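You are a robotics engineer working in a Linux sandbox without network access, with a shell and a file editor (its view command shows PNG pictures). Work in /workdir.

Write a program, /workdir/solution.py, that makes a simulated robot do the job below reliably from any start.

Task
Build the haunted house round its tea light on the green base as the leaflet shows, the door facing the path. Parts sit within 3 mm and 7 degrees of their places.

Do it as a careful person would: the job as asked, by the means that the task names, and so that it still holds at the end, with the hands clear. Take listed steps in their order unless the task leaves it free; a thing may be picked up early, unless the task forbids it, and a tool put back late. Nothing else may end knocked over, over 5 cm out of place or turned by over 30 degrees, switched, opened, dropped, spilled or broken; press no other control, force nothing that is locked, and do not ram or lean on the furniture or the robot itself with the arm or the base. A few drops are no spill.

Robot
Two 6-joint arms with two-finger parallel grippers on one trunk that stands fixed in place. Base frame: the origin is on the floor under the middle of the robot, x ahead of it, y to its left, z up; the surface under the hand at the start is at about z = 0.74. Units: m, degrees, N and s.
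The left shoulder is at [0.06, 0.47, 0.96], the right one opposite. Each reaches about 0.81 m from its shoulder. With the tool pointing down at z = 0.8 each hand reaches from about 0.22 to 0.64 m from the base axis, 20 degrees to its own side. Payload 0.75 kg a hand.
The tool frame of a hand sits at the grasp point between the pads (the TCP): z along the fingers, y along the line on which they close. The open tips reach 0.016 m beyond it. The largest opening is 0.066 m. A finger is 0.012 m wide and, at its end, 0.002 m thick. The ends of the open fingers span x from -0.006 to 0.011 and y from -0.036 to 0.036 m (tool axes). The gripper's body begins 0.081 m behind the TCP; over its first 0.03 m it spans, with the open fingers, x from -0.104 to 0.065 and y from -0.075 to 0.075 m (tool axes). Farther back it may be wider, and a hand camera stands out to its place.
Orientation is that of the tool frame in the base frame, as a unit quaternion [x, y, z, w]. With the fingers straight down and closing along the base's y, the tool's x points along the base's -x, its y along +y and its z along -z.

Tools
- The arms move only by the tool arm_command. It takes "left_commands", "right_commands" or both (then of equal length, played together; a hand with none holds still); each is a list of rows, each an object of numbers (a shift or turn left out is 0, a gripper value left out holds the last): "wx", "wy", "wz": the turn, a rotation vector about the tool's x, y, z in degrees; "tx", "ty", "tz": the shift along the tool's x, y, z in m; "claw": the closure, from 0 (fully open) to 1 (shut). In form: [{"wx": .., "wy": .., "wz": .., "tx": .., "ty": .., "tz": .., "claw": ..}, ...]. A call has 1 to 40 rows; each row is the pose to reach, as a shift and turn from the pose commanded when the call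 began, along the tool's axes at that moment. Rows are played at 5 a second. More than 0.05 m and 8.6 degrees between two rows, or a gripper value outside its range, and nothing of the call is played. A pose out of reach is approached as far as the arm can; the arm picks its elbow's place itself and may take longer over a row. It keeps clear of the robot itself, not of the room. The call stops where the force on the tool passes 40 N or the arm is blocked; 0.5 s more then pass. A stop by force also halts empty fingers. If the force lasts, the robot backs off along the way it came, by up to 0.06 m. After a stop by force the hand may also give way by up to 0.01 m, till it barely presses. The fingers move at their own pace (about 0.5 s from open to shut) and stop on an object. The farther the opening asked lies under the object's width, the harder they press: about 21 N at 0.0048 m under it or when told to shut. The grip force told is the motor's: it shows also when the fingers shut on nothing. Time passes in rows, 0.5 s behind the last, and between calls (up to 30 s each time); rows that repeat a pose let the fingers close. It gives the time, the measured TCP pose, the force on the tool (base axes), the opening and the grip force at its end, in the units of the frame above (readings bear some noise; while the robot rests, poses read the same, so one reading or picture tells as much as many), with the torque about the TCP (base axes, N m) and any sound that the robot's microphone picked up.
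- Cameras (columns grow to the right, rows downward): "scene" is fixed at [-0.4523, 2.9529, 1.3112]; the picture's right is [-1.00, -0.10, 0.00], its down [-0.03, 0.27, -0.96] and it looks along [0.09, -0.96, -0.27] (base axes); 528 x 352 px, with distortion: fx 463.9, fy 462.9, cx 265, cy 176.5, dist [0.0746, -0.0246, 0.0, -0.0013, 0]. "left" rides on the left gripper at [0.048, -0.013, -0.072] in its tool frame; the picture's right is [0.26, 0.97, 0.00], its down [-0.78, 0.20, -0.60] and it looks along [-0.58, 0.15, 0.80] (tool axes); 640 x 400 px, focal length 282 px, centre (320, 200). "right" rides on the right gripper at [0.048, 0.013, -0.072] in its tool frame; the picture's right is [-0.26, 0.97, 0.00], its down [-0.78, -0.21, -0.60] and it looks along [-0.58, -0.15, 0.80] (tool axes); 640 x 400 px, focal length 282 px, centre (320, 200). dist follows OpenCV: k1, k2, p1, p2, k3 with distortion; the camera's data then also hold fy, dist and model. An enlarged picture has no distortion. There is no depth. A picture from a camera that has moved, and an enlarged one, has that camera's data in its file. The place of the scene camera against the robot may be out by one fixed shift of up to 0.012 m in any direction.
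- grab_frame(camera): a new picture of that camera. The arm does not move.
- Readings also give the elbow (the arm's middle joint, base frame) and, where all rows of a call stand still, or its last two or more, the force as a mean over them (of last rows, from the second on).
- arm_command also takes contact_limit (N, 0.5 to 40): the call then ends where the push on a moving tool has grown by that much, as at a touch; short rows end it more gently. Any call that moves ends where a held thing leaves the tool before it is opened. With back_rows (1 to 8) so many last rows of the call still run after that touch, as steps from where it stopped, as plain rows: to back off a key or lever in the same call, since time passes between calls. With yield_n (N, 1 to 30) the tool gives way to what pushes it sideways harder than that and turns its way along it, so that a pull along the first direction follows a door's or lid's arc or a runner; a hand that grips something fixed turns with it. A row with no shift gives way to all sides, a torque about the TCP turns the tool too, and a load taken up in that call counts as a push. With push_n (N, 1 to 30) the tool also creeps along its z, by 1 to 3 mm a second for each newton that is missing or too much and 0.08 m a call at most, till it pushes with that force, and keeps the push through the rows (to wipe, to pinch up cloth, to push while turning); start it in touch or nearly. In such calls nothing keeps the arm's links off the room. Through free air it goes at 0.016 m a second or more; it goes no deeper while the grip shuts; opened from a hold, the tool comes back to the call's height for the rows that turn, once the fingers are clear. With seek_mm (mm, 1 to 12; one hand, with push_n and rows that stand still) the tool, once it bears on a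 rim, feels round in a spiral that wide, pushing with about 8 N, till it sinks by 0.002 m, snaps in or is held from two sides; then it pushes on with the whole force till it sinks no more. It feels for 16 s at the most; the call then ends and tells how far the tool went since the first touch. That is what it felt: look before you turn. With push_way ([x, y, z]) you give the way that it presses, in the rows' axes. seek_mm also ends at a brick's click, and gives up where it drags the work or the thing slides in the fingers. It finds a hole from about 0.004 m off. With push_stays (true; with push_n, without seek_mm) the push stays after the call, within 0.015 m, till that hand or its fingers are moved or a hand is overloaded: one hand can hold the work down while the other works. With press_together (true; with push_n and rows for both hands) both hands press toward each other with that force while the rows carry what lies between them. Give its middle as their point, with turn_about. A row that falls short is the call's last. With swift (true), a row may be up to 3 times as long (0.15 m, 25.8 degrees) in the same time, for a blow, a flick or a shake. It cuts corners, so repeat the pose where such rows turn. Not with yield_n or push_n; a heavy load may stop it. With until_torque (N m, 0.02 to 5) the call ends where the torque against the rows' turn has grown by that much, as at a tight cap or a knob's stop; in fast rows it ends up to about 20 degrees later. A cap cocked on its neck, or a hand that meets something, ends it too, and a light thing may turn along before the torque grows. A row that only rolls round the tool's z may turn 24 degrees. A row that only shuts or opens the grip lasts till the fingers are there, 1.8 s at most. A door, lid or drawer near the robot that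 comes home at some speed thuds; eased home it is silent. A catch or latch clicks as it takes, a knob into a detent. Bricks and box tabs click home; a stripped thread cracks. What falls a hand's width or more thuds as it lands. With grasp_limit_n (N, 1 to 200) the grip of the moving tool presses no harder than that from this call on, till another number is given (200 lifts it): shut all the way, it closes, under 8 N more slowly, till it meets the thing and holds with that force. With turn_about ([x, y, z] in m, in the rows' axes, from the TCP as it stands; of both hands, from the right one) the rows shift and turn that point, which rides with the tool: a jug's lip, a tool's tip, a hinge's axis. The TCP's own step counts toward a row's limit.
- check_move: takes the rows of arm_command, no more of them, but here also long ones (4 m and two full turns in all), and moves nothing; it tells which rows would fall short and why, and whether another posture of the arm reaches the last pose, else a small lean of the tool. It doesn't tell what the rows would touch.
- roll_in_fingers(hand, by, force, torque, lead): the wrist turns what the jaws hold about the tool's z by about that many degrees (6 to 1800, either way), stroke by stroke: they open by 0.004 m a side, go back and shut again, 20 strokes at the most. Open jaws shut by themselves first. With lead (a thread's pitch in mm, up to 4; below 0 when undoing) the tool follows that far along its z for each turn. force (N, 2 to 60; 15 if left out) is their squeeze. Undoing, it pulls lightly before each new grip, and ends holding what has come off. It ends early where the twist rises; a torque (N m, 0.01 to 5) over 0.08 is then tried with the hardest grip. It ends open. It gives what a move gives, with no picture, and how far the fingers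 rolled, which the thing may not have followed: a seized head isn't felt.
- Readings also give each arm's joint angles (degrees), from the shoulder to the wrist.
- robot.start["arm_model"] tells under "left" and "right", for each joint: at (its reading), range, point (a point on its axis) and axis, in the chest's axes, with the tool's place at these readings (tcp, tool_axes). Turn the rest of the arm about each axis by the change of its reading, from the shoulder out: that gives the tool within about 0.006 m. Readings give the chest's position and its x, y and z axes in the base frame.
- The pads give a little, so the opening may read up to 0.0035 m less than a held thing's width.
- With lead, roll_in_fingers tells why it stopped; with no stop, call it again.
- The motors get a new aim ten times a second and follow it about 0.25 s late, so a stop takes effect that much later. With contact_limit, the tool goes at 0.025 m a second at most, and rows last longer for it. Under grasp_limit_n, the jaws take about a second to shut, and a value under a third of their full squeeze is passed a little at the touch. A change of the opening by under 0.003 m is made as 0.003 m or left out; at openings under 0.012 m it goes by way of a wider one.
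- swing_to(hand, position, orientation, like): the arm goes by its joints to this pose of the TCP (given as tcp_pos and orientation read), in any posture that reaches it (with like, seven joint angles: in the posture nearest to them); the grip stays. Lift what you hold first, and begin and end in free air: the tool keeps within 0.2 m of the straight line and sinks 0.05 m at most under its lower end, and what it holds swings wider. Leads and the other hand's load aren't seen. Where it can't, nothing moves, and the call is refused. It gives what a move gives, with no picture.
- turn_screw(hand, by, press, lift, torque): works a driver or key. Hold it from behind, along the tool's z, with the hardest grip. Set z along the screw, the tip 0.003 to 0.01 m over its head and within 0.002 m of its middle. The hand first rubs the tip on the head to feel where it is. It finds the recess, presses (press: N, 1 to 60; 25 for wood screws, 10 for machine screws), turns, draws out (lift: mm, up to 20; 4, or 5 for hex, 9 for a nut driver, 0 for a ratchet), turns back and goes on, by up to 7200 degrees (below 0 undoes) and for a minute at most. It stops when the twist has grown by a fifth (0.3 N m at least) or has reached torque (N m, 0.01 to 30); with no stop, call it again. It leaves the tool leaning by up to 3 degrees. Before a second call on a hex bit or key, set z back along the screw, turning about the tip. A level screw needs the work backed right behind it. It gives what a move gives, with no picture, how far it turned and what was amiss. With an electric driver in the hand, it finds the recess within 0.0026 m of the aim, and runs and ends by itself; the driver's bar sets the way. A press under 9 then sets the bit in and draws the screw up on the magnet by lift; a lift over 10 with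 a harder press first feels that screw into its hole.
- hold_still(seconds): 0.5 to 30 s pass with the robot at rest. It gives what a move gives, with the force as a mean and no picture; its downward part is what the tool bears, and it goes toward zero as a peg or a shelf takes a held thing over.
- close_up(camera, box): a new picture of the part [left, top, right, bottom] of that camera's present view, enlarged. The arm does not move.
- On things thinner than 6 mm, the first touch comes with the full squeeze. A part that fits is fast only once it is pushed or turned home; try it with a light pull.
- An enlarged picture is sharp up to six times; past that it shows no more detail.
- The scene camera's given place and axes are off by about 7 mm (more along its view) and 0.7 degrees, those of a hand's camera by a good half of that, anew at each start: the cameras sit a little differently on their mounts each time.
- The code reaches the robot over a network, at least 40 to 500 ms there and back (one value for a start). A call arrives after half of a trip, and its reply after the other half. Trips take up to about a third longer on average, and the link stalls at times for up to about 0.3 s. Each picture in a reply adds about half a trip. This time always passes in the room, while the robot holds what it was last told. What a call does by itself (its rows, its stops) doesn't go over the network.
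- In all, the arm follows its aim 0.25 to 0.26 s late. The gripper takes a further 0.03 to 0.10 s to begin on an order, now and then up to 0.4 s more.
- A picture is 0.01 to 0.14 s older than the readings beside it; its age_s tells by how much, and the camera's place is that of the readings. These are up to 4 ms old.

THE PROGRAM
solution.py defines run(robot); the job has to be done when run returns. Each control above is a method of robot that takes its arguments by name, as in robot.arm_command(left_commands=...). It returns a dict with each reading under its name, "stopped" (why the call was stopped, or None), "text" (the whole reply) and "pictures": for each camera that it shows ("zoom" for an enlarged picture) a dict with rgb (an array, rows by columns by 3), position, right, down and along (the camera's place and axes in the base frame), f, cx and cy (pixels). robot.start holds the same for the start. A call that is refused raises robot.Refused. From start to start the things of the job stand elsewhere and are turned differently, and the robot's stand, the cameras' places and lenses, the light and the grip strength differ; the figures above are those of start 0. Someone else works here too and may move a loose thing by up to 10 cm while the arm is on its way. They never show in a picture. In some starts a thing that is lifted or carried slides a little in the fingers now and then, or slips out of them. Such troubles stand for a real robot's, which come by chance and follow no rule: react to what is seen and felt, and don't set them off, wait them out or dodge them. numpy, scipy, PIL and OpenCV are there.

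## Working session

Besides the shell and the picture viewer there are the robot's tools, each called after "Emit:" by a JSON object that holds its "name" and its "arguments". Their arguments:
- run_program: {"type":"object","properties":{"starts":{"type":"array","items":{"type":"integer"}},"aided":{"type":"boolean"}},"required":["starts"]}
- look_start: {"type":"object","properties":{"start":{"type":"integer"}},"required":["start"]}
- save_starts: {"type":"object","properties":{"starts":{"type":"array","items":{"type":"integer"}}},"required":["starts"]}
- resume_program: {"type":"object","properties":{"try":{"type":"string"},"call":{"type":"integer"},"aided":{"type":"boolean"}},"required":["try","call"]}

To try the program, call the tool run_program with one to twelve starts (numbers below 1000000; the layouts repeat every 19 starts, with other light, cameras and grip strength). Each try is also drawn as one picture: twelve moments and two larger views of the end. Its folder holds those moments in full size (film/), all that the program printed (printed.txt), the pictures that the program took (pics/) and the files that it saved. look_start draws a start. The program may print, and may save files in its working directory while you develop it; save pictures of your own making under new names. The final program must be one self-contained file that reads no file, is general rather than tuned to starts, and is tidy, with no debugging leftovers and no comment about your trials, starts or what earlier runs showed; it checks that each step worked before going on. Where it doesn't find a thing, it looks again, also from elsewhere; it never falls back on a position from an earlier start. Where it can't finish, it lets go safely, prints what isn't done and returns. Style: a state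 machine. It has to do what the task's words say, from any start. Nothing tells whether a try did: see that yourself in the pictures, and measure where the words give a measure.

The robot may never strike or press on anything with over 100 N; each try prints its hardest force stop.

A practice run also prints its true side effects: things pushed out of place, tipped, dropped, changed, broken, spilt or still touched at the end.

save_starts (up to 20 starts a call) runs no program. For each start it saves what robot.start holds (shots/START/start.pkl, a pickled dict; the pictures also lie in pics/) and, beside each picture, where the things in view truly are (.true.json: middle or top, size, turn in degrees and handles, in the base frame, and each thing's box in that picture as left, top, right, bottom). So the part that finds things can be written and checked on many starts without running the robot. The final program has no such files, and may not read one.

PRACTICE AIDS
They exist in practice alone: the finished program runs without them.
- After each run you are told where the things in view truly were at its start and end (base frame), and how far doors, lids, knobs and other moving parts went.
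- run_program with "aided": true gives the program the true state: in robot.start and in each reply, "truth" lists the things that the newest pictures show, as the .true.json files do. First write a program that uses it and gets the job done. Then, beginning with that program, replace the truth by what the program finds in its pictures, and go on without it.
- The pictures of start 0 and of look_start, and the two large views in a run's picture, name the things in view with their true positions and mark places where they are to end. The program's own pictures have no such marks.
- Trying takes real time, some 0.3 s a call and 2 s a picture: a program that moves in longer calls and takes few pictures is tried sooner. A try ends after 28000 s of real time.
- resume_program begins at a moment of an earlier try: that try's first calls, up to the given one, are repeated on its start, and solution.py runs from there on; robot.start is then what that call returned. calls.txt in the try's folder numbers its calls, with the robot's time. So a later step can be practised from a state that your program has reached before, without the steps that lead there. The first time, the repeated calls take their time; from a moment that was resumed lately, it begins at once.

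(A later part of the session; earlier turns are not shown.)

```bash
cd /workdir; cat src/e_vis.py
```

```text
from d_kit import *
#---
# ---------------------------------------------------------------- pictures

# Hue (degrees), saturation and brightness of each colour, taking the table for white.
COLOURS = {'green': ((75, 130), (0.33, 1), (0.15, 9)), 'purple': ((240, 305), (0.24, 1), (0.1, 9)),
           'red': ((-15, 10), (0.33, 1), (0.2, 9)), 'brown': ((8, 35), (0.28, 1), (0.1, 0.7)),
           'orange': ((12, 60), (0.3, 1), (0.4, 9)), 'dark': ((-40, 320), (0, 0.5), (0, 0.45)),
           'grey': ((-40, 320), (0, 0.2), (0.3, 0.8)), 'cream': ((-40, 320), (0, 0.3), (1.1, 9)),
           'table': ((-40, 320), (0, 0.17), (0.62, 1.25))}
WORKTOP = np.array([[0.2, -0.56], [0.78, 0.56]])


class View:
    """What a hand camera sees from one pose of its tool."""

    def __init__(self, tool, mount, fingers):
        self.f, self.centre, self.size = FOCAL, np.array([319.5, 199.5]), np.array([640, 400])
        self.fingers, self.blockers = fingers, []
        self.put(tool, mount)

    def put(self, tool, mount):
        self.tool, self.camera = tool, tool @ mount
        self.eye, self.inward = self.camera[:3, 3], inv(self.camera)

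    def among(self, bodies):
        """The same view with these bodies in the way, too."""
        view = copy.copy(self)
        view.blockers = self.blockers + [(body.shape, body.pose) for body in bodies]
        return view

    def project(self, points):
        P = apply(self.inward, points)
        return P[..., :2] / np.maximum(P[..., 2:], 1e-3) * self.f + self.centre

    def onto(self, uv, height=TABLE):
        """Where the rays through these pixels come down to a height, or else end far off."""
        xy = (np.asarray(uv, float) - self.centre) / self.f
        rays = xy @ self.camera[:3, :2].T + self.camera[:3, 2]
        return self.eye + rays / np.maximum(rays[..., 2:] / (height - self.eye[2]), 0.5)

    def scale(self, point):
        """Pixels to the metre at this point."""
        return self.f / np.maximum(apply(self.inward, point)[..., 2], 0.02)

    def sees(self, points):
        uv = self.project(points)
        seen = ((uv >= 3) & (uv <= self.size - 4)).all(-1) & (apply(self.inward, points)[:, 2] > 0.02)
        for shape, pose in [(self.fingers, self.tool)] + self.blockers:
            if seen.any():
                back = inv(pose)
                margin = MM if shape is self.fingers else 0.2 * MM
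                seen[seen] = ~shape.hides(apply(back, self.eye), apply(back, points[seen]), margin)
        return seen

    def edge_points(self, shape, pose, spacing=6.0):
        """Points on the shape's visible edges (own frame), their normals in the picture,
        and whether they lie on its outline, where the normal points outward."""
        eye = apply(inv(pose), self.eye)
        a, b, n1, n2 = shape.edges.transpose(1, 0, 2)
        sight = unit(eye - (a + b) / 2)
        f1, f2 = (n1 * sight).sum(1), (n2 * sight).sum(1)
        outline = (f1 > 0) != (f2 > 0)
        shown = outline | (shape.marked & (np.minimum(f1, f2) > 0.1))
        run = self.project(apply(pose, b)) - self.project(apply(pose, a))
        due = np.where(shown & (norm(run) > 0.7), np.minimum(norm(run), 1500) / spacing, 0)
        count = np.diff(np.r_[0, np.cumsum(due)].round()).astype(int)
        k = np.repeat(np.arange(len(a)), count)
        s = (np.arange(len(k)) - np.repeat(np.cumsum(count) - count, count) + 0.5) / count[k]
        points = a[k] + s[:, None] * (b - a)[k]
        seen = self.sees(apply(pose, points))
        seen[seen] = ~shape.hides(eye, points[seen], -0.3 * MM)
        k, points = k[seen], points[seen]
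        normals = unit(run)[k][:, ::-1] * [1, -1]
        outward = self.project(apply(pose, points + 1e-4 * (n1 + n2)[k])) - self.project(apply(pose, points))
        normals[(outward * normals).sum(1) < 0] *= -1
        return points, normals, outline[k]

    def rates(self, pose, points, normals):
        """How fast these edge points move along their normals as the pose is twisted."""
        seen = self.inward @ pose
        P = apply(seen, points)
        grad = np.c_[normals, -(P[:, :2] * normals).sum(1) / P[:, 2]] * (self.f / P[:, 2:]) @ seen[:3, :3]
        return np.c_[grad, np.cross(points, grad)]

    def jitter(self, pose):
        """The covariance that the doubt about the camera's own pose lends to a pose seen by it."""
        lever = adjoint(inv(pose) @ self.camera)
        return lever @ spread(0.2, 0.05) @ lever.T


class Picture(View):
    def __init__(self, data, side, q, tool, mount, fingers, white):
        super().__init__(tool, mount, fingers)
        self.side, self.q = side, q
        self.rgb = np.ascontiguousarray(np.asarray(data['rgb'])[..., :3])
        self.f, self.centre = float(data['f']), np.array([data['cx'], data['cy']], float) - 0.5
        self.size = np.array(self.rgb.shape[1::-1])
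        self.smooth = cv2.GaussianBlur(self.rgb.astype(np.float32), (0, 0), 0.8)
        self.white = self.table_colour(white)
        self.hsv = cv2.cvtColor(cv2.GaussianBlur(self.smooth, (0, 0), 0.8) / self.white, cv2.COLOR_RGB2HSV)
        self.hsv[self.hsv[..., 0] > 320, 0] -= 360
        self.hsv[..., 2] /= self.shade()

    def pixels(self, step):
        return np.stack(np.meshgrid(*[np.arange(step // 2, n, step) for n in self.size]), -1)

    def colour_at(self, uv):
        return cv2.remap(self.smooth, uv.astype(np.float32), None, cv2.INTER_LINEAR, borderMode=cv2.BORDER_REPLICATE)

    def table_colour(self, earlier):
        uv = self.pixels(8)
        at = self.onto(uv)[..., :2]
        colours = self.colour_at(uv)[((at > WORKTOP[0]) & (at < WORKTOP[1])).all(-1)]
        ratios = colours / earlier
        pale = colours[(ratios.min(1) > 0.7 * ratios.max(1)) & (ratios.max(1) > 0.55)]
        return np.median(pale[pale.sum(1) >= np.median(pale.sum(1))], 0) if len(pale) > 200 else earlier

    def shade(self):
        """How bright the table is round each pixel."""
        bright = self.hsv[4::8, 4::8, 2]
        pale = np.float32((self.hsv[4::8, 4::8, 1] < 0.17) & (bright > 0.55))
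        weight, total = (cv2.GaussianBlur(image, (0, 0), self.f / 80) + 0.02 for image in (pale, pale * bright))
        return cv2.resize(total / weight, tuple(self.size))

    def mask(self, colours):
        return np.any([cv2.inRange(self.hsv, *np.array(COLOURS[name], float).T) for name in colours], 0)

    def shows(self, colours, uv):
        """Which of these pixels have one of the colours."""
        u, v = np.clip(uv.round().astype(int), 0, self.size - 1).T
        return self.mask(colours)[v, u]

    def hints(self, shape, colours, places):
        """The few among these places on the table where such a thing may stand, the likeliest first."""
        uv = self.pixels(4)
        free = self.sees(self.onto(uv).reshape(-1, 3)).reshape(uv.shape[:2]).astype(np.uint8)
        free = cv2.resize(cv2.erode(free, np.ones((3, 3))), tuple(self.size), interpolation=cv2.INTER_NEAREST)
        sums = np.dstack([cv2.integral(free), cv2.integral(free * self.mask(colours))])
        middles = places + UP * shape.middle[2]
        at, half = self.project(middles), 0.6 * shape.radius * self.scale(middles)[:, None]

        def box(half):
            (a, b), (c, d) = np.clip([at - half, at + half], 0, self.size).round().astype(int).transpose(0, 2, 1)
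            return sums[d, c] - sums[d, a] - sums[b, c] + sums[b, a]

        inner, ring = box(half), box(1.9 * half) - box(1.2 * half)
        score = inner[:, 1] / (inner[:, 0] + 1) - 1.5 * ring[:, 1] / (ring[:, 0] + 1)
        score[inner[:, 0] < 2.4 * half[:, 0] ** 2] = 0
        found = []
        while score.max() > 0.1 and len(found) < 3:
            found.append(places[score.argmax()])
            score[norm(places - found[-1]) < shape.radius] = 0
        return found

    def steps(self, uv, normals, reach):
        """The strongest steps of colour across each point: offsets (px) and strengths."""
        t = np.arange(-reach - 2, reach + 3.0)
        line = uv[:, None] + t[:, None] * normals[:, None]
        colour = sum(self.colour_at(line + k * normals[:, None, ::-1] * [1, -1]) for k in (-1.5, 0, 1.5)) / 3
        g = norm(colour[:, 2:] - colour[:, :-2]) / 2
        left, mid, right = g[:, :-2], g[:, 1:-1], g[:, 2:]
        peak = np.where((mid > left) & (mid >= right) & (mid > 1.5), mid, 0)
        offset = t[2:-2] + 0.5 * (left - right) / np.minimum(left - 2 * mid + right, -1e-6)
        best = np.argsort(-peak, 1)[:, :max(4, reach // 4)]
        return np.take_along_axis(offset, best, 1), np.take_along_axis(peak, best, 1)


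class Trace:
    """A shape's edge points in one picture, each with the steps of colour near it."""

    def __init__(self, picture, shape, pose, reach):
        self.picture = picture
        self.spacing = np.clip(shape.radius * picture.scale(apply(pose, shape.middle)) / 12, 2, 6)
        self.points, self.normals, _ = picture.edge_points(shape, pose, self.spacing)
        if len(self.points):
            self.uv = picture.project(apply(pose, self.points))
            self.offsets, strengths = picture.steps(self.uv, self.normals, reach)
            self.trust = strengths / (strengths + 5) * np.sqrt(strengths / np.maximum(strengths[:, :1], 1e-6))

    def weights(self, moved, scale):
        """How well each step suits its point when that has moved so far along its normal."""
        return self.trust * np.clip(1 - ((moved[..., None] - self.offsets) / scale) ** 2, 0, 1) ** 2

    def misfit(self, pose, scale, wedded):
        """How far each point lies from its likeliest step (px), and how much that counts.
        Wedded points keep to the steps on which they began."""
        moved = ((self.picture.project(apply(pose, self.points)) - self.uv) * self.normals).sum(1)
        weights = self.weights(moved * (not wedded), scale)
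        return moved - self.offsets[np.arange(len(moved)), weights.argmax(1)], weights.max(1)


class Fit:
    """A shape's pose in some pictures; it is expected near a pose that is good to `cov`."""

    def __init__(self, pictures, shape, pose, cov, expected=None):
        self.pictures, self.shape, self.pose, self.cov = pictures, shape, pose, cov
        self.expected, self.prior = pose if expected is None else expected, np.linalg.inv(cov)
        self.count = self.met = 0               # edge points looked for, and found

    @property
    def share(self):
        return self.met / (self.count + 4)

    @property
    def good(self):
        return self.share > 0.62 and self.count > 30

    @property
    def worth(self):
        return (self.met / (self.count + 4) - 0.55) * np.sqrt(self.count)

    def tint(self, colours):
        """How much of the shape's rim has these colours in the first picture."""
        picture = self.pictures[0]
        points, normals, outline = picture.edge_points(self.shape, self.pose, 3)
        inside = picture.project(apply(self.pose, points)) - 2.5 * normals
        return picture.shows(colours, inside[outline]).sum() / (outline.sum() + 1)


def fit_edges(fits, doubt, guides=None):
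    """Moves the shapes, which may be off by `doubt`, till their edges lie on those of the
    pictures. All cameras but the first may give a little. Guides, if given, are the poses
    in which each shape has been found in each picture by itself."""
    cameras = [picture.camera for picture in fits[0].pictures]
    drifts = np.zeros((len(cameras), 6))
    prior = block_diag(*[fit.prior for fit in fits], *[np.linalg.inv(spread(1, 0.15) * (1 if k else 1e-6))
                                                       for k in range(len(cameras))])
    first = int(np.clip(doubt * fits[0].pictures[0].scale(fits[0].pose[:3, 3]), 4, 24))

    def seen(i, k):
        return cameras[k] @ twist(drifts[k]) @ inv(cameras[k]) @ fits[i].pose

    for reach in sorted({first, (first + 4) // 2, (first + 12) // 4, 4, 3}, reverse=True):
        guided = bool(guides) and reach == first
        traces = [(i, k, Trace(picture, fit.shape, guides[i][k] if guided else seen(i, k), reach))
                  for i, fit in enumerate(fits) for k, picture in enumerate(fit.pictures)]
        for scale in np.array([1.3, 1.0, 0.75, 0.55, 0.5]) * reach:
            H = prior.copy()
            g = prior @ np.r_[[untwist(inv(fit.expected) @ fit.pose) for fit in fits], drifts].ravel()
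            tally = np.zeros((len(fits), 2), int)
            for i, k, trace in traces:
                if len(trace.points):
                    pose = seen(i, k)
                    e, w = trace.misfit(pose, scale, guided)
                    J = trace.picture.rates(pose, trace.points, trace.normals)
                    J = np.c_[J, J @ adjoint(inv(pose) @ cameras[k])]
                    weighted = J.T * w * trace.spacing / 1.5 / scale ** 2
                    used = np.r_[6 * i + np.arange(6), 6 * (len(fits) + k) + np.arange(6)]
                    H[np.ix_(used, used)] += weighted @ J
                    g[used] += weighted @ e
                    tally[i] += len(e), ((w > 0.08) & (np.abs(e) < 1.2)).sum()
            cov = np.linalg.inv(H)
            steps = -(cov @ g).reshape(-1, 6)
            drifts += steps[len(fits):]
            for i, fit in enumerate(fits):
                fit.pose, fit.cov = fit.pose @ twist(steps[i]), cov[6 * i:6 * i + 6, 6 * i:6 * i + 6]
                fit.count, fit.met = tally[i]
    return fits


def voted(picture, shape, pose, doubt):
    """The pose, shifted across the view by up to `doubt` to the few places where most of its edges are met."""
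    scale = picture.scale(apply(pose, shape.middle))
    reach = int(np.clip(doubt * scale, 6, 32))
    trace, shifts = Trace(picture, shape, pose, reach), grid(*[np.arange(-reach, reach + 1, 1.5)] * 2)
    if len(trace.points):
        votes = trace.weights(shifts @ trace.normals.T, 2.5).max(-1).sum(-1) * (1 - 0.1 * (norm(shifts) / reach) ** 2)
        for _ in range(3):
            best = shifts[votes.argmax()]
            votes[norm(shifts - best) < 4] = 0
            yield shift(picture.camera[:3, :2] @ best / scale) @ pose


def fit_alone(fit, picture, doubt):
    """The best pose of a shape in one picture, whose camera may be well off."""
    def fitted(pose, reach):
        return fit_edges([Fit([picture], fit.shape, pose, fit.cov + spread(2, 0.3), fit.expected)], reach)[0]

    best = fitted(fit.expected, 1.5 * doubt)
    for first in (True, False):
        for pose in voted(picture, fit.shape, fit.expected if first else best.pose, 9 * MM):
            if best.share < 0.88:
                best = max(best, fitted(pose, 2 * MM), key=lambda fit: fit.worth)
    return best.pose


def fit_surely(fits, doubt):
    """Like fit_edges; where that leaves a doubt, each shape is also sought in each picture by itself."""
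    fresh = [copy.copy(fit) for fit in fits]
    if min(fit.share for fit in fit_edges(fits, doubt)) > 0.88:
        return fits
    guides = [[fit_alone(fit, picture, doubt) for picture in fit.pictures] for fit in fresh]
    return max(fits, fit_edges(fresh, 0, guides), key=lambda fits: sum(fit.worth for fit in fits))


def search(picture, shape, colours, poses, window, fineness=32):
    """Slides the shape on the level by up to `window` from each of these poses, which lie
    together, to where it suits the picture best. Returns the scores and the poses."""
    scores, poses = np.full(len(poses), -1.0), np.array(poses)
    middle = apply(poses[0], shape.middle)
    scale = picture.scale(middle)
    cell = max(1.0, shape.radius * scale / fineness)
    n = int(np.ceil(window * scale / cell))
    half = int(1.6 * shape.radius * scale / cell) + 5
    corner = picture.project(middle) - (half + n) * cell
    if not np.all(np.abs(corner) < 3000):
        return scores, poses
    warp = np.c_[np.eye(2), -corner] / cell
    size = (2 * (half + n) + 1,) * 2
    small, tint = (cv2.warpAffine(cv2.GaussianBlur(image, (0, 0), 0.45 * cell), warp, size,
                                  borderMode=cv2.BORDER_REPLICATE)
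                   for image in (picture.smooth, picture.mask(colours).astype(np.float32)))
    gy, gx = np.gradient(small, axis=(0, 1))
    across = np.array([norm(gx * np.cos(a) + gy * np.sin(a)) for a in np.arange(8) * np.pi / 8], np.float32)
    most = across.max(0) + 1e-6
    answers = [cv2.blur(cv2.dilate(a, np.ones((3, 3))), (3, 3)) for a in (across / most) ** 8 * most ** 2 / (most ** 2 + 25)]
    windows = sliding_window_view(np.array(answers + [tint]), (2 * n + 1,) * 2, (1, 2))

    def mean(layer, at):
        u, v = np.clip(at.round().astype(int) - n, 0, 2 * half).T
        return windows[layer, v, u].sum(0) / (len(at) + 6)

    for k, pose in enumerate(poses):
        points, normals, outline = picture.edge_points(shape, pose, min(fineness / 12, 2.5) * cell)
        at = (picture.project(apply(pose, points)) - corner) / cell
        way = np.round(np.arctan2(normals[:, 1], normals[:, 0]) * 8 / np.pi).astype(int) % 8
        score = mean(way, at) + 0.4 * mean(8, (at - 1.5 * normals)[outline]) - 0.2 * mean(8, (at + 2 * normals)[outline])
        v, u = np.unravel_index(score.argmax(), score.shape)
        here = apply(pose, shape.middle)
        scores[k] = score.max()
        pose[:3, 3] += picture.onto(picture.project(here) + (np.array([u, v]) - n) * cell, here[2]) - here
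    return scores, poses


def find(picture, shape, colours, poses, window, doubts):
    """The best fit that a search from these poses leads to; `doubts` as for level_spread."""
    scores, poses = search(picture, shape, colours, poses, window)
    return max((fit_edges([Fit([picture], shape, pose, level_spread(pose, *doubts))], shape.radius / 10)[0]
                for pose in poses[np.argsort(-scores)[:4]]), key=lambda fit: fit.worth)


def search_both(pictures, shape, colours, poses, window, fineness):
    """The poses, each put where the searches in two pictures agree, the best first."""
    scores, found = zip(*[search(picture, shape, colours, poses, window, fineness) for picture in pictures])
    middles = apply(np.array(found), shape.middle[None])[..., 0, :]
    rays = unit(middles - [[picture.eye] for picture in pictures])
    across = np.eye(3) * 1.001 - rays[..., None] * rays[..., None, :]
    meeting = np.linalg.solve(across.sum(0), (across @ middles[..., None]).sum(0))[..., 0]
    apart = norm(np.cross(rays, meeting - middles)).sum(0) / shape.radius
    return (shift(meeting - middles[0]) @ found[0])[np.argsort(apart - np.sum(scores, 0))]


def tumble(pictures, shape, colours, near):
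    """Fits, in two pictures, of a shape that lies near this pose at whatever slant."""
    chance, middle, fits = np.random.default_rng(0), shift(shape.middle), []

    def turned(pose, quaternions):
        return np.r_[[pose], pose @ middle @ frame(Rotation.from_quat(quaternions).as_matrix()) @ inv(middle)]

    def jostled(pose, turn, count):
        return turned(pose, np.c_[chance.normal(0, turn * DEG / 2, (count, 3)), np.ones(count)])

    for poses, tries in ((jostled(near, 15, 80), 3), (turned(near, chance.normal(size=(700, 4))), 8)):
        for pose in search_both(pictures, shape, colours, poses, 0.03, 12)[:tries]:
            for fineness, turn in ((16, 10), (24, 5), (32, 2.5)):
                pose = search_both(pictures, shape, colours, jostled(pose, turn, 24), shape.radius / 4, fineness)[0]
            fits += fit_edges([Fit(pictures, shape, pose, spread(5, 8))], shape.radius / 10)
    flipped = turned(max(fits, key=lambda fit: fit.worth).pose, np.eye(4)[:3])[1:]
    return fits + [fit_edges([Fit(pictures, shape, pose, spread(5, 8))], shape.radius / 10)[0] for pose in flipped]
```

```bash
cd /workdir; cat tools/snap.py; cat tools/sn.py; cat tools/resume.sh; cat src/z_record.py; ls dev /tmp/*.pkl 2>/dev/null | head -40
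```

```text
"""snap.py run start call:state [call:state ...] -> data/snap_run_start_call.pkl (plain data of the Builder as it enters that state)"""
from replay import *
run,n=int(sys.argv[1]),int(sys.argv[2]); want=[(int(a.split(':')[0]),a.split(':')[1]) for a in sys.argv[3:]]
d=f'../runs/{run:03d}_start{n}'; S=module(d)
def dump(b):
    r=b.room; seats=r.slots+sum(r.steps,[]); c=b.calibration; m=b.move
    ref=lambda p: None if p is None else r.things.index(p) if p in r.things else p.side
    seat=lambda s: None if s is None else seats.index(s) if s in seats else s.spot
    return dict(cal=(c.errors,c.base,c.cov,c.views),bare=r.bare,clutter=r.clutter,
        things=[(t.lost,t.place,ref(t.parent),seat(t.seat)) for t in r.things],
        arms=[{k:getattr(a,k) for k in 'q aim lag skews opening white doubt width borne'.split()} for a in r.arms],
        builder={k:getattr(b,k) for k in 'ready misleading attempts setbacks unsure ending'.split()},
        move=None if m.thing is None else (m.cost,ref(m.arm),ref(m.thing),seat(m.seat),m.turn,m.grip,m.width,m.opening-m.width))
for name in {s for _,s in want}:
    def hook(name=name,plain=getattr(S.Builder,name)):
        def f(b):
            i=len(S._REC.log)-1
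            if (i,name) in want:
                want.remove((i,name)); pickle.dump(dict(dump(b),state=name,call=i),open(f'data/snap_{run}_{n}_{i}.pkl','wb')); print('saved',i,name)
                if not want: raise End('done')
            return plain(b)
        return f
    setattr(S.Builder,name,hook())
replay(S,d)
"""offline: the Builder of a snapshot, with the current source"""
from rp import *
import j_build as M
from j_build import *
exec(open('/workdir/src/y_restore.py').read())
def snap(run,n,call):
    class R: start=pickle.load(open('/workdir/shots/0/start.pkl','rb')); Refused=KeyError
    return _restore(Builder(R),pickle.load(open(f'/workdir/tools/data/snap_{run}_{n}_{call}.pkl','rb')))
#!/bin/bash
# resume.sh run start call -> solution.py that goes on from that snapshot (for resume_program)
cd /workdir/src; ./build.sh dev; cat y_restore.py >> ../solution.py
python - <<F >> ../solution.py
import base64,zlib
print('import base64 as _b64, zlib as _zl')
print('_SNAP = _pickle.loads(_zl.decompress(_b64.b64decode(%r)))' % base64.b64encode(zlib.compress(open('/workdir/tools/data/snap_$1_$2_$3.pkl','rb').read())))
print('''_DROPS = 0
def _run(robot):
    b = _restore(Builder(robot), _SNAP); survey = b.survey
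    def first():
        b.survey = survey
        return getattr(b, _SNAP['state'])
    b.survey = first; b.run()''')
F
#---
import pickle as _pickle, traceback as _tb, time as _time
_run = run
_T = []
class _Recorder:
    def __init__(self, robot):
        self.robot, self.Refused, self.start = robot, robot.Refused, robot.start
        self.log = [('start', {}, self.strip(robot.start))]
    def strip(self, r):
        r = dict(r); r['pictures'] = {k: {a: b for a, b in p.items() if a != 'rgb'} for k, p in (r.get('pictures') or {}).items()}
        return r
    def __getattr__(self, name):
        def call(**kw):
            try: r = getattr(self.robot, name)(**kw)
            except self.Refused as e:
                self.log.append((name, kw, str(e))); _note('REFUSED ' + str(e)[:200]); raise
            self.log.append((name, kw, self.strip(r)))
            if r.get('stopped'): _note('STOPPED ' + str(r['stopped'])[:200])
            return r
        return call
def _note(text):
    _T.append(f'{len(_REC.log) - 1:4d} {text}')
def _v(a, k=1000, n=1): return '[' + ' '.join(f'{x * k:.{n}f}' for x in a) + ']'
def _wrap(cls, name, after=None, before=None):
    plain = getattr(cls, name)
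    def wrapped(self, *a, **k):
        memo = before(self, *a, **k) if before else None
        out = plain(self, *a, **k)
        if after: after(self, out, memo, *a, **k)
        return out
    setattr(cls, name, wrapped)
def _state(name):
    def before(self):
        m = self.move
        t = next((r['time_s'] for _, _, r in _REC.log[::-1] if isinstance(r, dict) and 'time_s' in r), 0)
        _note(f'== {name} t={t:.0f} cpu={_time.process_time():.0f}' + (f' {m.thing.kind.name} {m.arm.side} cost {m.cost:.2f} tilt {lean_of((m.seat.pose @ m.grip if m.seat else m.pick) @ frame(DOWN)) / DEG:.0f} w {m.width * 1000:.0f}+{(m.opening - m.width) * 1000:.0f} at {_v(m.thing.pose[:3, 3])} {yaw_of(m.thing.pose) / DEG:.0f} to {_v(m.seat.pose[:3, 3]) if m.seat else "hand"}' if name in ('approach', 'offer') else '') + (f' width {m.arm.width * 1000:.1f}' if name in ('carry', 'drag', 'aim') else ''))
    _wrap(Builder, name, before=before)
for _n in 'survey find_base calibrate search choose approach grasp drag carry offer take_over aim insert release check inspect recover give_up let_go park report'.split(): _state(_n)
def _f(fit): 
    d = untwist(inv(fit.expected) @ fit.pose)
    return f's{fit.share:.2f} n{fit.count} d{_v(d[:3])}{_v(d[3:], 1 / DEG)}'
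_FIT = Scout.fit
_wrap(Builder, 'setback', before=lambda s, r, st: _note(f'SETBACK {r}'))
_wrap(Scout, 'fit', lambda s, out, m, things, *a: [_note(f'   fit {t.kind.name}: {_f(f)}') for t, f in zip(things, out)])
_wrap(Scout, 'refit', lambda s, out, m, t, p: _note(f'   refit {t.kind.name} {out} {_v(t.pose[:3, 3])} {yaw_of(t.pose) / DEG:.1f} lean {lean_of(t.pose) / DEG:.1f}'))
_wrap(Scout, 'study', lambda s, out, m, c, p: _note(f'   study {p.side} {out}'))
_wrap(Scout, 'slid', lambda s, out, m, *a: _note(f'   slid {_f(out)}'))
_wrap(Scout, 'gauge', lambda s, out, m, parts, p: _note('   gauge ' + ' '.join(f'{int(a)}{int(c)}' for a, b, c in out)))
_wrap(Scout, 'candidates', lambda s, out, m, t, p: _note(f'   cand {t.kind.name} ' + ' | '.join(f'{_v(f.pose[:3, 3], n=0)} l{lean_of(f.pose) / DEG:.0f} s{f.share:.2f} w{f.worth:.1f} t{f.tint(s.room.whole(t)[1]):.2f}' for f in out[:3])))
_wrap(Scout, 'confirm', lambda s, out, m, t, p: _note(f'   confirm {t.kind.name} {not t.lost} ' + ('' if t.lost else f'{_v(t.pose[:3, 3])} {yaw_of(t.pose) / DEG:.0f} l{lean_of(t.pose) / DEG:.0f}')))
_wrap(Scout, 'match', lambda s, out, m, p, t, at, rests, w, *a: w == 0.03 and _note(f'      match l{lean_of(out.pose) / DEG:.0f} s{out.share:.2f} n{out.count} w{out.worth:.1f} t{out.tint(s.room.whole(t)[1]):.2f}'))
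_STEPS = []
_wrap(Arm, 'slide', lambda s, out, m, tip, goal: _STEPS.append((apply(s.pose, tip), s.borne)))
_wrap(Arm, 'home_in', lambda s, out, m, tip, goal, w: _note(f'   homed {_v(apply(s.pose, tip) - goal, n=2)} in {len(_STEPS)}'), lambda *a: _STEPS.clear())
_wrap(Arm, 'lower', lambda s, out, m, tip, goal, e: _note(f'   lower e{e * 1000:.0f} left {out * 1000:.1f} n{len(_STEPS)} ' + ' '.join(f'{_v(p - goal - e * UP)}{f:.1f}' for p, f in _STEPS)), lambda *a: _STEPS.clear())
_wrap(Arm, 'feel', lambda s, out, m: _note('   feel ' + ' '.join(l for l in _REC.log[-2][2]['text'].split('\n') if 'went' in l or 'stopped' in l)))
_wrap(Planner, 'way', lambda s, out, m, arm, g: not out and _note(f'   no way {arm.side} {_v(arm.q, 1 / DEG, 0)} {_v(g, 1 / DEG, 0)}'))
_wrap(Scout, 'try_seats', lambda s, out, m, t: _note(f'   try_seats {t.kind.name} {not t.lost}'))
_wrap(Planner, 'low_route', lambda s, out, m, *a: not out and _note('   no low route'))
_tumble = tumble
def tumble(pictures, shape, colours, near):
    fits = _tumble(pictures, shape, colours, near); f = max(fits, key=lambda f: f.worth)
    _note(f'      tumble {_v(f.pose[:3, 3])} l{lean_of(f.pose) / DEG:.0f} s{f.share:.2f} n{f.count} w{f.worth:.1f} t{f.tint(colours):.2f}'); return fits
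def _truth(arm):
    b = _B[0]; m = b.move; thing, support = m.thing, m.seat.support
    if not _AIDED or not support or thing.kind in (LIGHT, STOREY, ROOF): return
    things = [thing, support]; points = np.vstack([each.points() for each in things])
    pictures = [b.scout.look(arm), b.scout.look(b.room.other(arm), points, 0.012)]; r = _REC.log[-1][2]
    pad = adjoint(inv(thing.place) @ shift(PAD))
    fits = _FIT(b.scout, things, pictures, [pad @ spread((3, 1, 3), (2, 5, 2)) @ pad.T, level_spread(support.pose, 3, 2, 0.7, 0.4)], 2 * MM)
    seat = fits[1].pose @ m.seat.spot
    _note(f'   probe{_STAGE[0]} belief {_v((thing.pose - m.seat.pose)[:3, 3])} seen {_v((fits[0].pose - seat)[:3, 3])} part {_v((fits[0].pose - thing.pose)[:3, 3])} seat {_v((seat - m.seat.pose)[:3, 3])} rot {_v(untwist(inv(seat) @ fits[0].pose)[3:], 1 / DEG)} s{fits[0].share:.2f} {fits[1].share:.2f}')
    _TR.append(dict(call=len(_REC.log) - 1, truth=r.get('truth'), kind=thing.kind.name, pose=thing.pose, seat=m.seat.pose, base=b.room.base.pose, support=support.pose, seen=[f.pose for f in fits], spot=m.seat.spot, tool=arm.pose, side=arm.side, borne=arm.borne, stage=_STAGE[0], eye=pictures[1].eye))
_TR, _B, _STAGE, _AIDED = [], [], [0], False
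_wrap(Builder, '__init__', lambda s, *a: _B.append(s))
def _st(k, arm): _STAGE[0] = k; _truth(arm)
_wrap(Arm, 'lower', lambda s, out, m, *a: _st(2, s), lambda s, *a: _st(1, s))
_DROPS = 3
def _inject(robot):
    rng = np.random.default_rng(int(abs(robot.start['left_tcp_pos'][0] * 1e4 + robot.start['pictures']['left']['rgb'].mean() * 1e3)))
    kinds = [POST, WALL, DOOR, CHIMNEY, BAT, TREE, STONE, LIGHT, STOREY, ROOF]
    due = [kinds[k] for k in rng.permutation(len(kinds))[:_DROPS]]; play = Arm.play
    if _DROPS == 3:
        due = [BAT, TREE, STONE]; picks = Planner.picks
        fav = {BAT: int(rng.choice([7, 7, 8])), TREE: int(rng.choice([7, 8, 9])), STONE: int(rng.choice([6, 7]))}
        def favouring(self, thing, *a):
            out = picks(self, thing, *a)
            if thing.kind in fav and not thing.upright and len(self.shunned) < 2: out[-1][..., np.arange(len(thing.kind.grips)) // 74 != fav[thing.kind]] += 3
            return out
        Planner.picks = favouring
    def dropping(self, aims, opening=None):
        if self.load and self.load.kind in due and len(aims) >= 9 and norm((aims[-1] - aims[0])[:2, 3]) > 0.06:
            due.remove(self.load.kind); k = int(rng.integers(1, min(len(aims), 37) - 2)); part = aims[:k + 3]
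            values = (untwist(inv(self.aim) @ part) / np.r_[1, 1, 1, DEG, DEG, DEG]).round(7).tolist()
            rows = [dict(zip(('tx', 'ty', 'tz', 'wx', 'wy', 'wz'), v)) for v in values]
            for row in rows[k:]: row['claw'] = float(np.clip(1 - (self.opening + 0.008) / WIDEST, 0, 1))
            self.note(self.robot.arm_command(**{self.side + '_commands': rows})); self.aim = part[-1]
            at = self.chain.tool(self.plain.joints(part[k])) @ self.load.place
            _note(f'DROPPED {self.load.kind.name} row {k}/{len(aims)} at {_v(at[:3, 3])}'); print('test drop', self.load.kind.name, _v(at[:3, 3], n=0))
            opening = self.opening; self.note(self.robot.arm_command(**{self.side + '_commands': [{'claw': 1.0}]})); self.swing(self.q)
            raise Trouble('dropped')
        return play(self, aims, opening)
    Arm.play = dropping
def run(robot):
    global _REC, _AIDED
    _AIDED = 'truth' in robot.start
    if _DROPS: _inject(robot)
    _REC = rec = _Recorder(robot)
    try: _run(rec)
    except Exception: print(_tb.format_exc()[-900:]); _note(_tb.format_exc())
    finally:
        if type(robot).__name__ != 'Replay':
            _pickle.dump(rec.log, open('log.pkl', 'wb')); _pickle.dump(_TR, open('truth.pkl', 'wb')); open('trace.txt', 'w').write('\n'.join(_T) + '\n')
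/tmp/lags.pkl
/tmp/rows.pkl
/tmp/sc.pkl

dev:
X9.pkl
a11.py
arm0.py
cal.py
cal9.pkl
data9.py
e1.py
e10.py
e11.py
e2.py
e3.py
e4.py
e5.py
e6.py
e7.py
e8.py
e9.py
err9.pkl
geo.py
kin.py
layouts.py
ld.py
m_base.py
m_fing.py
m_kin.py
m_parts.py
m_rack.py
mk.sh
mk2.sh
mont.py
off.py
par_bat.pkl
par_chimney.pkl
par_door.pkl
par_light.pkl
```

```bash
cd /workdir; diff -rq src src_036; cat src/d_kit.py
```

```text
Files src/z_record.py and src_036/z_record.py differ
from c_body import *
#---
# ---------------------------------------------------------------- the kit

def spot(x=0.0, y=0.0, z=0.0, turn=0.0):
    """A frame given in mm and degrees about z."""
    return frame(rz(turn * DEG), np.array([x, y, z]) * MM)


def pinch(width, x=0.0, y=0.0, z=0.0, turn=0.0, cost=0.0, most=180, roll=0.0):
    """A place to hold a thing: the pads meet there along y, turned about z and rolled about x,
    and the hand may come in up to `most` degrees from straight above."""
    frames = [spot(x, y, z, turn) @ frame(rx(roll * DEG) @ ry(a * DEG) @ DOWN @ rz(flip)) @ shift(-PAD)
              for a in range(-most, most + 1, 10) for flip in (0, np.pi)]
    return [(T, width * MM, cost) for T in frames]


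def resting_poses(shape, turns):
    """The ways in which the shape lies on a table, over the origin: upright first, and if it is
    round, on its rim as well."""
    centre, downs = shape.filling(shape.radius / 12).mean(0), [-UP] + [np.eye(3)[0]] * (len(turns) > 4)
    for plane in ConvexHull(shape.corners).equations:
        down, depth = plane[:3], -plane[:3] @ centre - plane[3]
        flat = (shape.corners - centre) @ laid(down).T
        support = cv2.convexHull(flat[flat[:, 2] < 0.4 * MM - depth, :2].astype(np.float32))
        if (cv2.pointPolygonTest(support, (0, 0), True) > 0.09 * depth + 0.5 * MM
                and (turns[:, :3, :3] @ down @ np.transpose(downs)).max() < np.cos(12 * DEG)):
            downs.append(down)
    return [grounded(shape, laid(down)) for down in downs]


def grounded(shape, R):
    """The pose in which the shape, turned by R, stands over the origin and just reaches down to it."""
    pose = frame(R) @ shift(-shape.middle)
    return raised(pose, -apply(pose, shape.corners)[:, 2].min())


def laid(down):
    """A rotation that turns this direction down."""
    return ry(np.arccos(np.clip(-down[2], -1, 1))) @ rz(-np.arctan2(down[1], down[0]) * (abs(down[2]) < 0.999))


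class Kind:
    """What all things of one kind share. Each stands on the origin of its frame, front to -y."""

    def __init__(self, name, shape, colours, turns=1, pinches=(), entry=10):
        self.name, self.shape, self.colours = name, shape, colours
        self.turns = frame(rz(np.arange(turns) * 2 * np.pi / turns))     # leave it the same
        self.entry = entry * MM                 # how far it goes into its seat
        grips = sum(pinches, [])
        self.grips, self.widths, self.costs = (np.array([g[k] for g in grips]) for k in range(3))
        self.rests = resting_poses(shape, self.turns) if grips else [np.eye(4)]
        inner = shape.filling(max(10 * MM, shape.radius / 20))
        outer = np.unique(np.r_[shape.corners, shape.edges[:, :2].mean(1)].round(3), axis=0)
        outer = outer[np.unique(np.floor(outer / (5 * MM)), axis=0, return_index=True)[1]]
        self.balls = np.r_[np.c_[inner, np.full(len(inner), 4 * MM)], np.c_[outer, np.full(len(outer), MM)]]


def peg(w, d, top):
    return [level(rect(w - 2.2, d - 2.2), 0), level(rect(w, d), 2.5), level(rect(w, d), top)]


def plate(w, d, r):
    return Shape().loft(level(rect(w, d, r=r), 0), level(rect(w, d, r=r), 14))


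def base_kind():
    shape = plate(190, 150, 12)
    for x, y in grid((-36, 36), (-16, 56)):
        shape.mark(level(rect(17, 17, x, y), 14))
    shape.mark(level(circle(22.5, 0, 20), 18)).mark(level(circle(19.3, 0, 20), 18))
    shape.lump(level(circle(22.5, 0, 20, 16), 13), level(circle(22.5, 0, 20, 16), 18))
    for x, y in ((0, -30), (3, -45), (-2, -60)):
        shape.mark(level(rect(22, 11, x, y, 3), 14.4))
    shape.mark(level(rect(19, 9, -66, -50), 14)).mark(level(rect(27, 9, 62, -50), 14))
    webs = [(55, 0, y, 90, 0) for y in (-16, 56)] + [(55, x, 20, 0, 0) for x in (-36, 36)]
    webs += [(50.5, x, y, 90, 0.2) for x, y in grid((-69.75, 69.75), (-16, 56))]
    webs += [(10.5, x, 69.75, 0, 0.25) for x in (-36, 36)] + [(20.5, x, -64.75, 0, 0.4) for x in (-66, 62)]
    kind = Kind('base', shape, ['green'], 1, [pinch(w, x, y, 8, turn, cost, 40) for w, x, y, turn, cost in webs])
    kind.grips, kind.rests = above(kind.grips @ shift(-6 * MM * UP), 8.5 * MM), kind.rests[:1]
    return kind


def leaflet_kind():
    sheet = Shape().loft(upright(rect(420, 297, 0, 148.5), 0), upright(rect(420, 297, 0, 148.5), 1))
    prints = [[(-194.5, 214.5), (-163.5, 239), (-107, 217), (-135, 191)], rect(88, 67.5, 150, 43, 5)]
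    for outline in prints + [rect(400, 259.5, 0, 136), rect(200, 259.5, 0, 136), rect(400, 87, 0, 136.5)]:
        sheet.mark(upright(np.array(outline), 0), np.array([0.0, -1, 0]))
    return Kind('leaflet', Shape().join(sheet, frame(rx(-28.5 * DEG), (0, 0, 5 * MM))), ['green', 'cream'])


def post_rack_kind():
    shape = plate(170, 150, 5)
    for x in (10, 55):
        shape.mark(level(rect(13, 13, x, -58), 14))
    return Kind('post holder', shape, ['grey'])


def light_kind():
    shape = Shape()
    shape.loft(*[level(circle(r), z) for r, z in ((17.5, 0), (18.5, 1), (18.5, 16), (17.5, 17))], marked=False)
    flame = ((2.3, 17), (4.3, 22.3), (3.7, 27.9), (0.6, 36))
    shape.loft(*[level(circle(r, n=12), z) for r, z in flame], marked=False)
    pinches = [pinch(37, z=15.5, turn=a, most=60) for a in range(0, 180, 30)]
    pinches += [pinch(37, z=10, turn=a, cost=0.5) for a in (0, 90)]
    return Kind('tea light', shape, ['cream', 'orange'], 12, pinches, 4)


def post_kind():
    shape = Shape().loft(*peg(16, 16, 10), ends=(True, False))
    for w, x, y in [(8, 0, 0)] + [(5.1, x, y) for x, y in grid((-5.45, 5.45), (-5.45, 5.45))]:
        rings = [level(rect(w - less, w - less, x, y), z) for less, z in ((0, 10), (0, 74.1), (2.4, 76))]
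        shape.loft(*rings, ends=(False, True))
    pinches = [pinch(16, z=z, turn=a, cost=cost) for a in (0, 90) for z, cost in ((62, 0), (68, 0.05), (45, 0.2), (25, 0.4), (6, 0.5))]
    return Kind('post', shape, ['dark'], 4, pinches)


def wall_pinches():
    faces = [pinch(5, z=55), pinch(5, z=60, cost=0.1)] + [pinch(5, x, 0, z, cost=0.5) for x, z in grid((-22, 22), (9, 55))]
    edges = [pinch(63, z=z, turn=90, cost=1) for z in (14, 32, 50)]
    return faces + edges + [pinch(64, x, 0, 32, cost=1.5, roll=90) for x in (-20, 20)]


def wall_kind():
    shape = Shape().loft(level(rect(63, 5), 0), level(rect(63, 5), 64))
    for x in (-12, 12):
        shape.mark_faces(arch(19, 16, 50, x), 2.7).mark_faces(arch(15, 18, 48, x), 2.2)
    return Kind('window wall', shape, ['purple', 'orange'], 2, wall_pinches(), 66)


def door_kind():
    doorway = arch(24, 0, 42.2)
    shape = Shape().cutout(np.vstack([doorway, [[-31.5, 0], [-31.5, 64], [31.5, 64], [31.5, 0]]]), 5)
    shape.mark_faces(arch(28, 0, 44.2), 2.7, closed=False)
    jambs = [pinch(19.5, 21.75, 0, z, 90, 0.6) for z in (10, 24)] + [pinch(22, z=53, cost=0.8, roll=90)]
    return Kind('door wall', shape, ['purple', 'orange'], 2, wall_pinches() + jambs, 66)


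def storey_kind():
    skirt, box = rect(100, 100), rect(58, 44)
    shape = Shape().loft(level(skirt, 0), level(skirt, 9), level(box, 19), convex=False)
    shape.lump(level(skirt, 6), level(skirt, 9), level(box, 19))
    for turn in np.radians([0, 90, 180, 270]):
        shape.lump(*[level(rect(100, 5.2, 0, 47.4), z) @ rz(turn) for z in (0, 6)])
    shape.loft(level(box, 19), level(box, 53.7), level(rect(55, 41), 56), ends=(False, True))
    for x in (-16, 0, 16):
        shape.mark_faces(arch(9, 26, 44, x), 22.2)
    shape.mark_faces(arch(9, 26, 44), 29.2, 90 * DEG).mark(level(rect(89.5, 89.5), 0), -UP)
    pinches = [pinch(44, z=44), pinch(58, z=44, turn=90, cost=0.25)]
    pinches += [pinch(5.2, 0, 47.4, -3.4, cost=1), pinch(5.2, 47.4, 0, -3.4, 90, 1)]
    return Kind('upper storey', shape, ['purple', 'dark', 'orange'], 2, pinches, 6)


def roof_kind():
    eaves, ridge = rect(78, 56), rect(78, 20)
    shape = Shape().loft(level(eaves, 0), level(eaves, 9), level(ridge, 26))
    shape.loft(level(ridge, 26), level(ridge, 36), ends=(False, True))
    for w, d, x in ((13, 13, -26), (15, 9, 0), (13, 13, 26)):
        shape.mark(level(rect(w, d, x), 36))
    shape.mark(level(rect(59, 45), 0), -UP)
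    pinches = [pinch(20, z=35.5), pinch(56, z=11, cost=0.3), pinch(36, 33, 0, 18, cost=0.6, roll=90)]
    pinches += [pinch(20, 26, 0, 35.5, cost=0.6), pinch(56, 26, 0, 6, cost=0.6)]
    return Kind('roof', shape, ['dark', 'grey'], 2, pinches, 6)


def chimney_kind():
    shape = Shape().loft(*peg(12, 12, 22), ends=(True, False))
    cap = ((13.6, 0.35, 22), (15, 0.7, 22.7), (15, 0.7, 31.3), (13.6, 0.35, 32))
    shape.loft(*[level(rect(w, w, r=r, n=2), z) for w, r, z in cap], marked=False).mark(level(rect(9, 9), 32.1))
    pinches = [pinch(15, z=27, turn=a) for a in (0, 90)] + [pinch(12, z=7, turn=a, cost=0.3) for a in (0, 90)]
    pinches += [pinch(32, z=16, turn=a, cost=0.5, most=30, roll=90) for a in range(0, 360, 90)]
    return Kind('chimney', shape, ['red'], 4, pinches)


def bat_kind():
    wing = [(4.5, 11), (4.5, 42), (5, 44), (9, 42.6), (13, 48.4), (19, 47.4), (21, 53.4), (26, 58.2),
            (13, 62), (4.9, 54.3), (4.5, 62), (0, 57.3)]
    shape = Shape().loft(*peg(14, 8, 11)).cutout(mirrored(wing), 8)
    for x in (-2.2, 2.2):
        shape.mark_faces(circle(1.3, x, 53.4, 8), 4.2)
    pinches = [pinch(8, z=50), pinch(8, z=12, cost=0.4), pinch(8, -15, 0, 54, cost=0.5), pinch(8, 15, 0, 54, cost=0.5)]
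    pinches += [pinch(width, z=z, turn=90, cost=0.4) for width, z in ((9, 32), (9, 21), (14, 6))]
    pinches += [pinch(52, z=58, turn=90, cost=1.2), pinch(62, z=31, cost=1.5, roll=90)]
    return Kind('bat', shape, ['dark'], 1, pinches)


def tree_kind():
    outline = [(9, 11), (4.5, 37), (15.8, 46.6), (15.8, 48.4), (21.8, 57.9), (21.4, 59.7), (18.7, 59.6),
               (12.6, 50), (2.9, 42.7), (5.3, 66), (4.8, 67.8), (1.5, 67.9), (0.8, 65.5), (-1.8, 42.4),
               (-10.1, 50.6), (-11.3, 63.7), (-14.4, 63.4), (-14, 52.5), (-22.2, 54.2), (-22.4, 51.4),
               (-16.4, 49.2), (-4.5, 37), (-9, 11)]
    shape = Shape().loft(*peg(18, 8, 11), ends=(True, False)).cutout(np.array(outline), 8)
    pinches = [pinch(8, z=40), pinch(8, 2, 0, 56, cost=0.1), pinch(8, -14, 0, 54, cost=0.2),
               pinch(8, 15, 0, 52, cost=0.3), pinch(8, z=12, cost=0.4)]
    pinches += [pinch(11.5, z=30, turn=90, cost=0.6), pinch(18, z=6, turn=90, cost=0.4)]
    pinches += [pinch(44, z=55, turn=90, cost=1.2), pinch(4.4, 2.8, 0, 62, 90, 1.5), pinch(3.6, 18, 0, 55, 90, 1.5, roll=32)]
    return Kind('tree', shape, ['brown'], 1, pinches)


def stone_kind():
    shape = Shape().loft(*peg(26, 8, 3), ends=(True, False)).cutout(arch(26, 2.5, 44), 8)
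    cross = [(1.3, 19.6), (1.3, 31.6), (6.5, 31.6), (6.5, 34.4), (1.3, 34.4), (1.3, 38.5)]
    shape.mark_faces(mirrored(cross), 4.1)
    pinches = [pinch(8, z=35), pinch(8, z=40, cost=0.1), pinch(26, z=31, turn=90, cost=0.2)]
    pinches += [pinch(8, z=8, cost=0.4), pinch(26, z=9, turn=90, cost=0.4), pinch(44, z=22, cost=0.8, roll=90)]
    pinches += [pinch(43, x, 0, 21.5, cost=1.2, roll=90) for x in (-7, 7)]
    return Kind('gravestone', shape, ['grey'], 1, pinches)


DECK = Kind('deck of the robot', Shape().lump(*[level(rect(440, 1240, -40), z) for z in (775, 834)]), [])
BASE, LEAFLET = base_kind(), leaflet_kind()
POST_RACK, WALL_RACK = post_rack_kind(), Kind('wall holder', plate(82, 130, 5), ['grey'])
LIGHT, POST, WALL, DOOR = light_kind(), post_kind(), wall_kind(), door_kind()
STOREY, ROOF, CHIMNEY = storey_kind(), roof_kind(), chimney_kind()
BAT, TREE, STONE = bat_kind(), tree_kind(), stone_kind()

PLATES = BASE, POST_RACK, WALL_RACK
RACKED = {POST_RACK: [(POST, spot(x, 58, 4)) for x in (-66, -22, 22, 66)]
          + [(TREE, spot(-45, 0, 4)), (BAT, spot(40, 0, 4)), (STONE, spot(-55, -58, 4))],
          WALL_RACK: [(DOOR, spot(0, -48, 4))] + [(WALL, spot(0, y, 4)) for y in (-16, 16, 48)]}

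# The leaflet's steps: each part, what it rests on, and where.
STEPS = [[(LIGHT, BASE, spot(0, 20, 14))],
         [(POST, BASE, spot(x, y, 4)) for x, y in grid((-36, 36), (-16, 56))],
         [(WALL, BASE, spot(x, y, 14, a)) for x, y, a in ((-36, 20, 90), (0, 56, 0), (36, 20, 90))],
         [(DOOR, BASE, spot(0, -16, 14))],
         [(STOREY, BASE, spot(0, 20, 74))],
         [(ROOF, STOREY, spot(0, 0, 50))],
         [(CHIMNEY, ROOF, spot(x, 0, 26)) for x in (-26, 26)],
         [(BAT, ROOF, spot(0, 0, 26))],
         [(TREE, BASE, spot(-66, -50, 4)), (STONE, BASE, spot(62, -50, 4))]]
```

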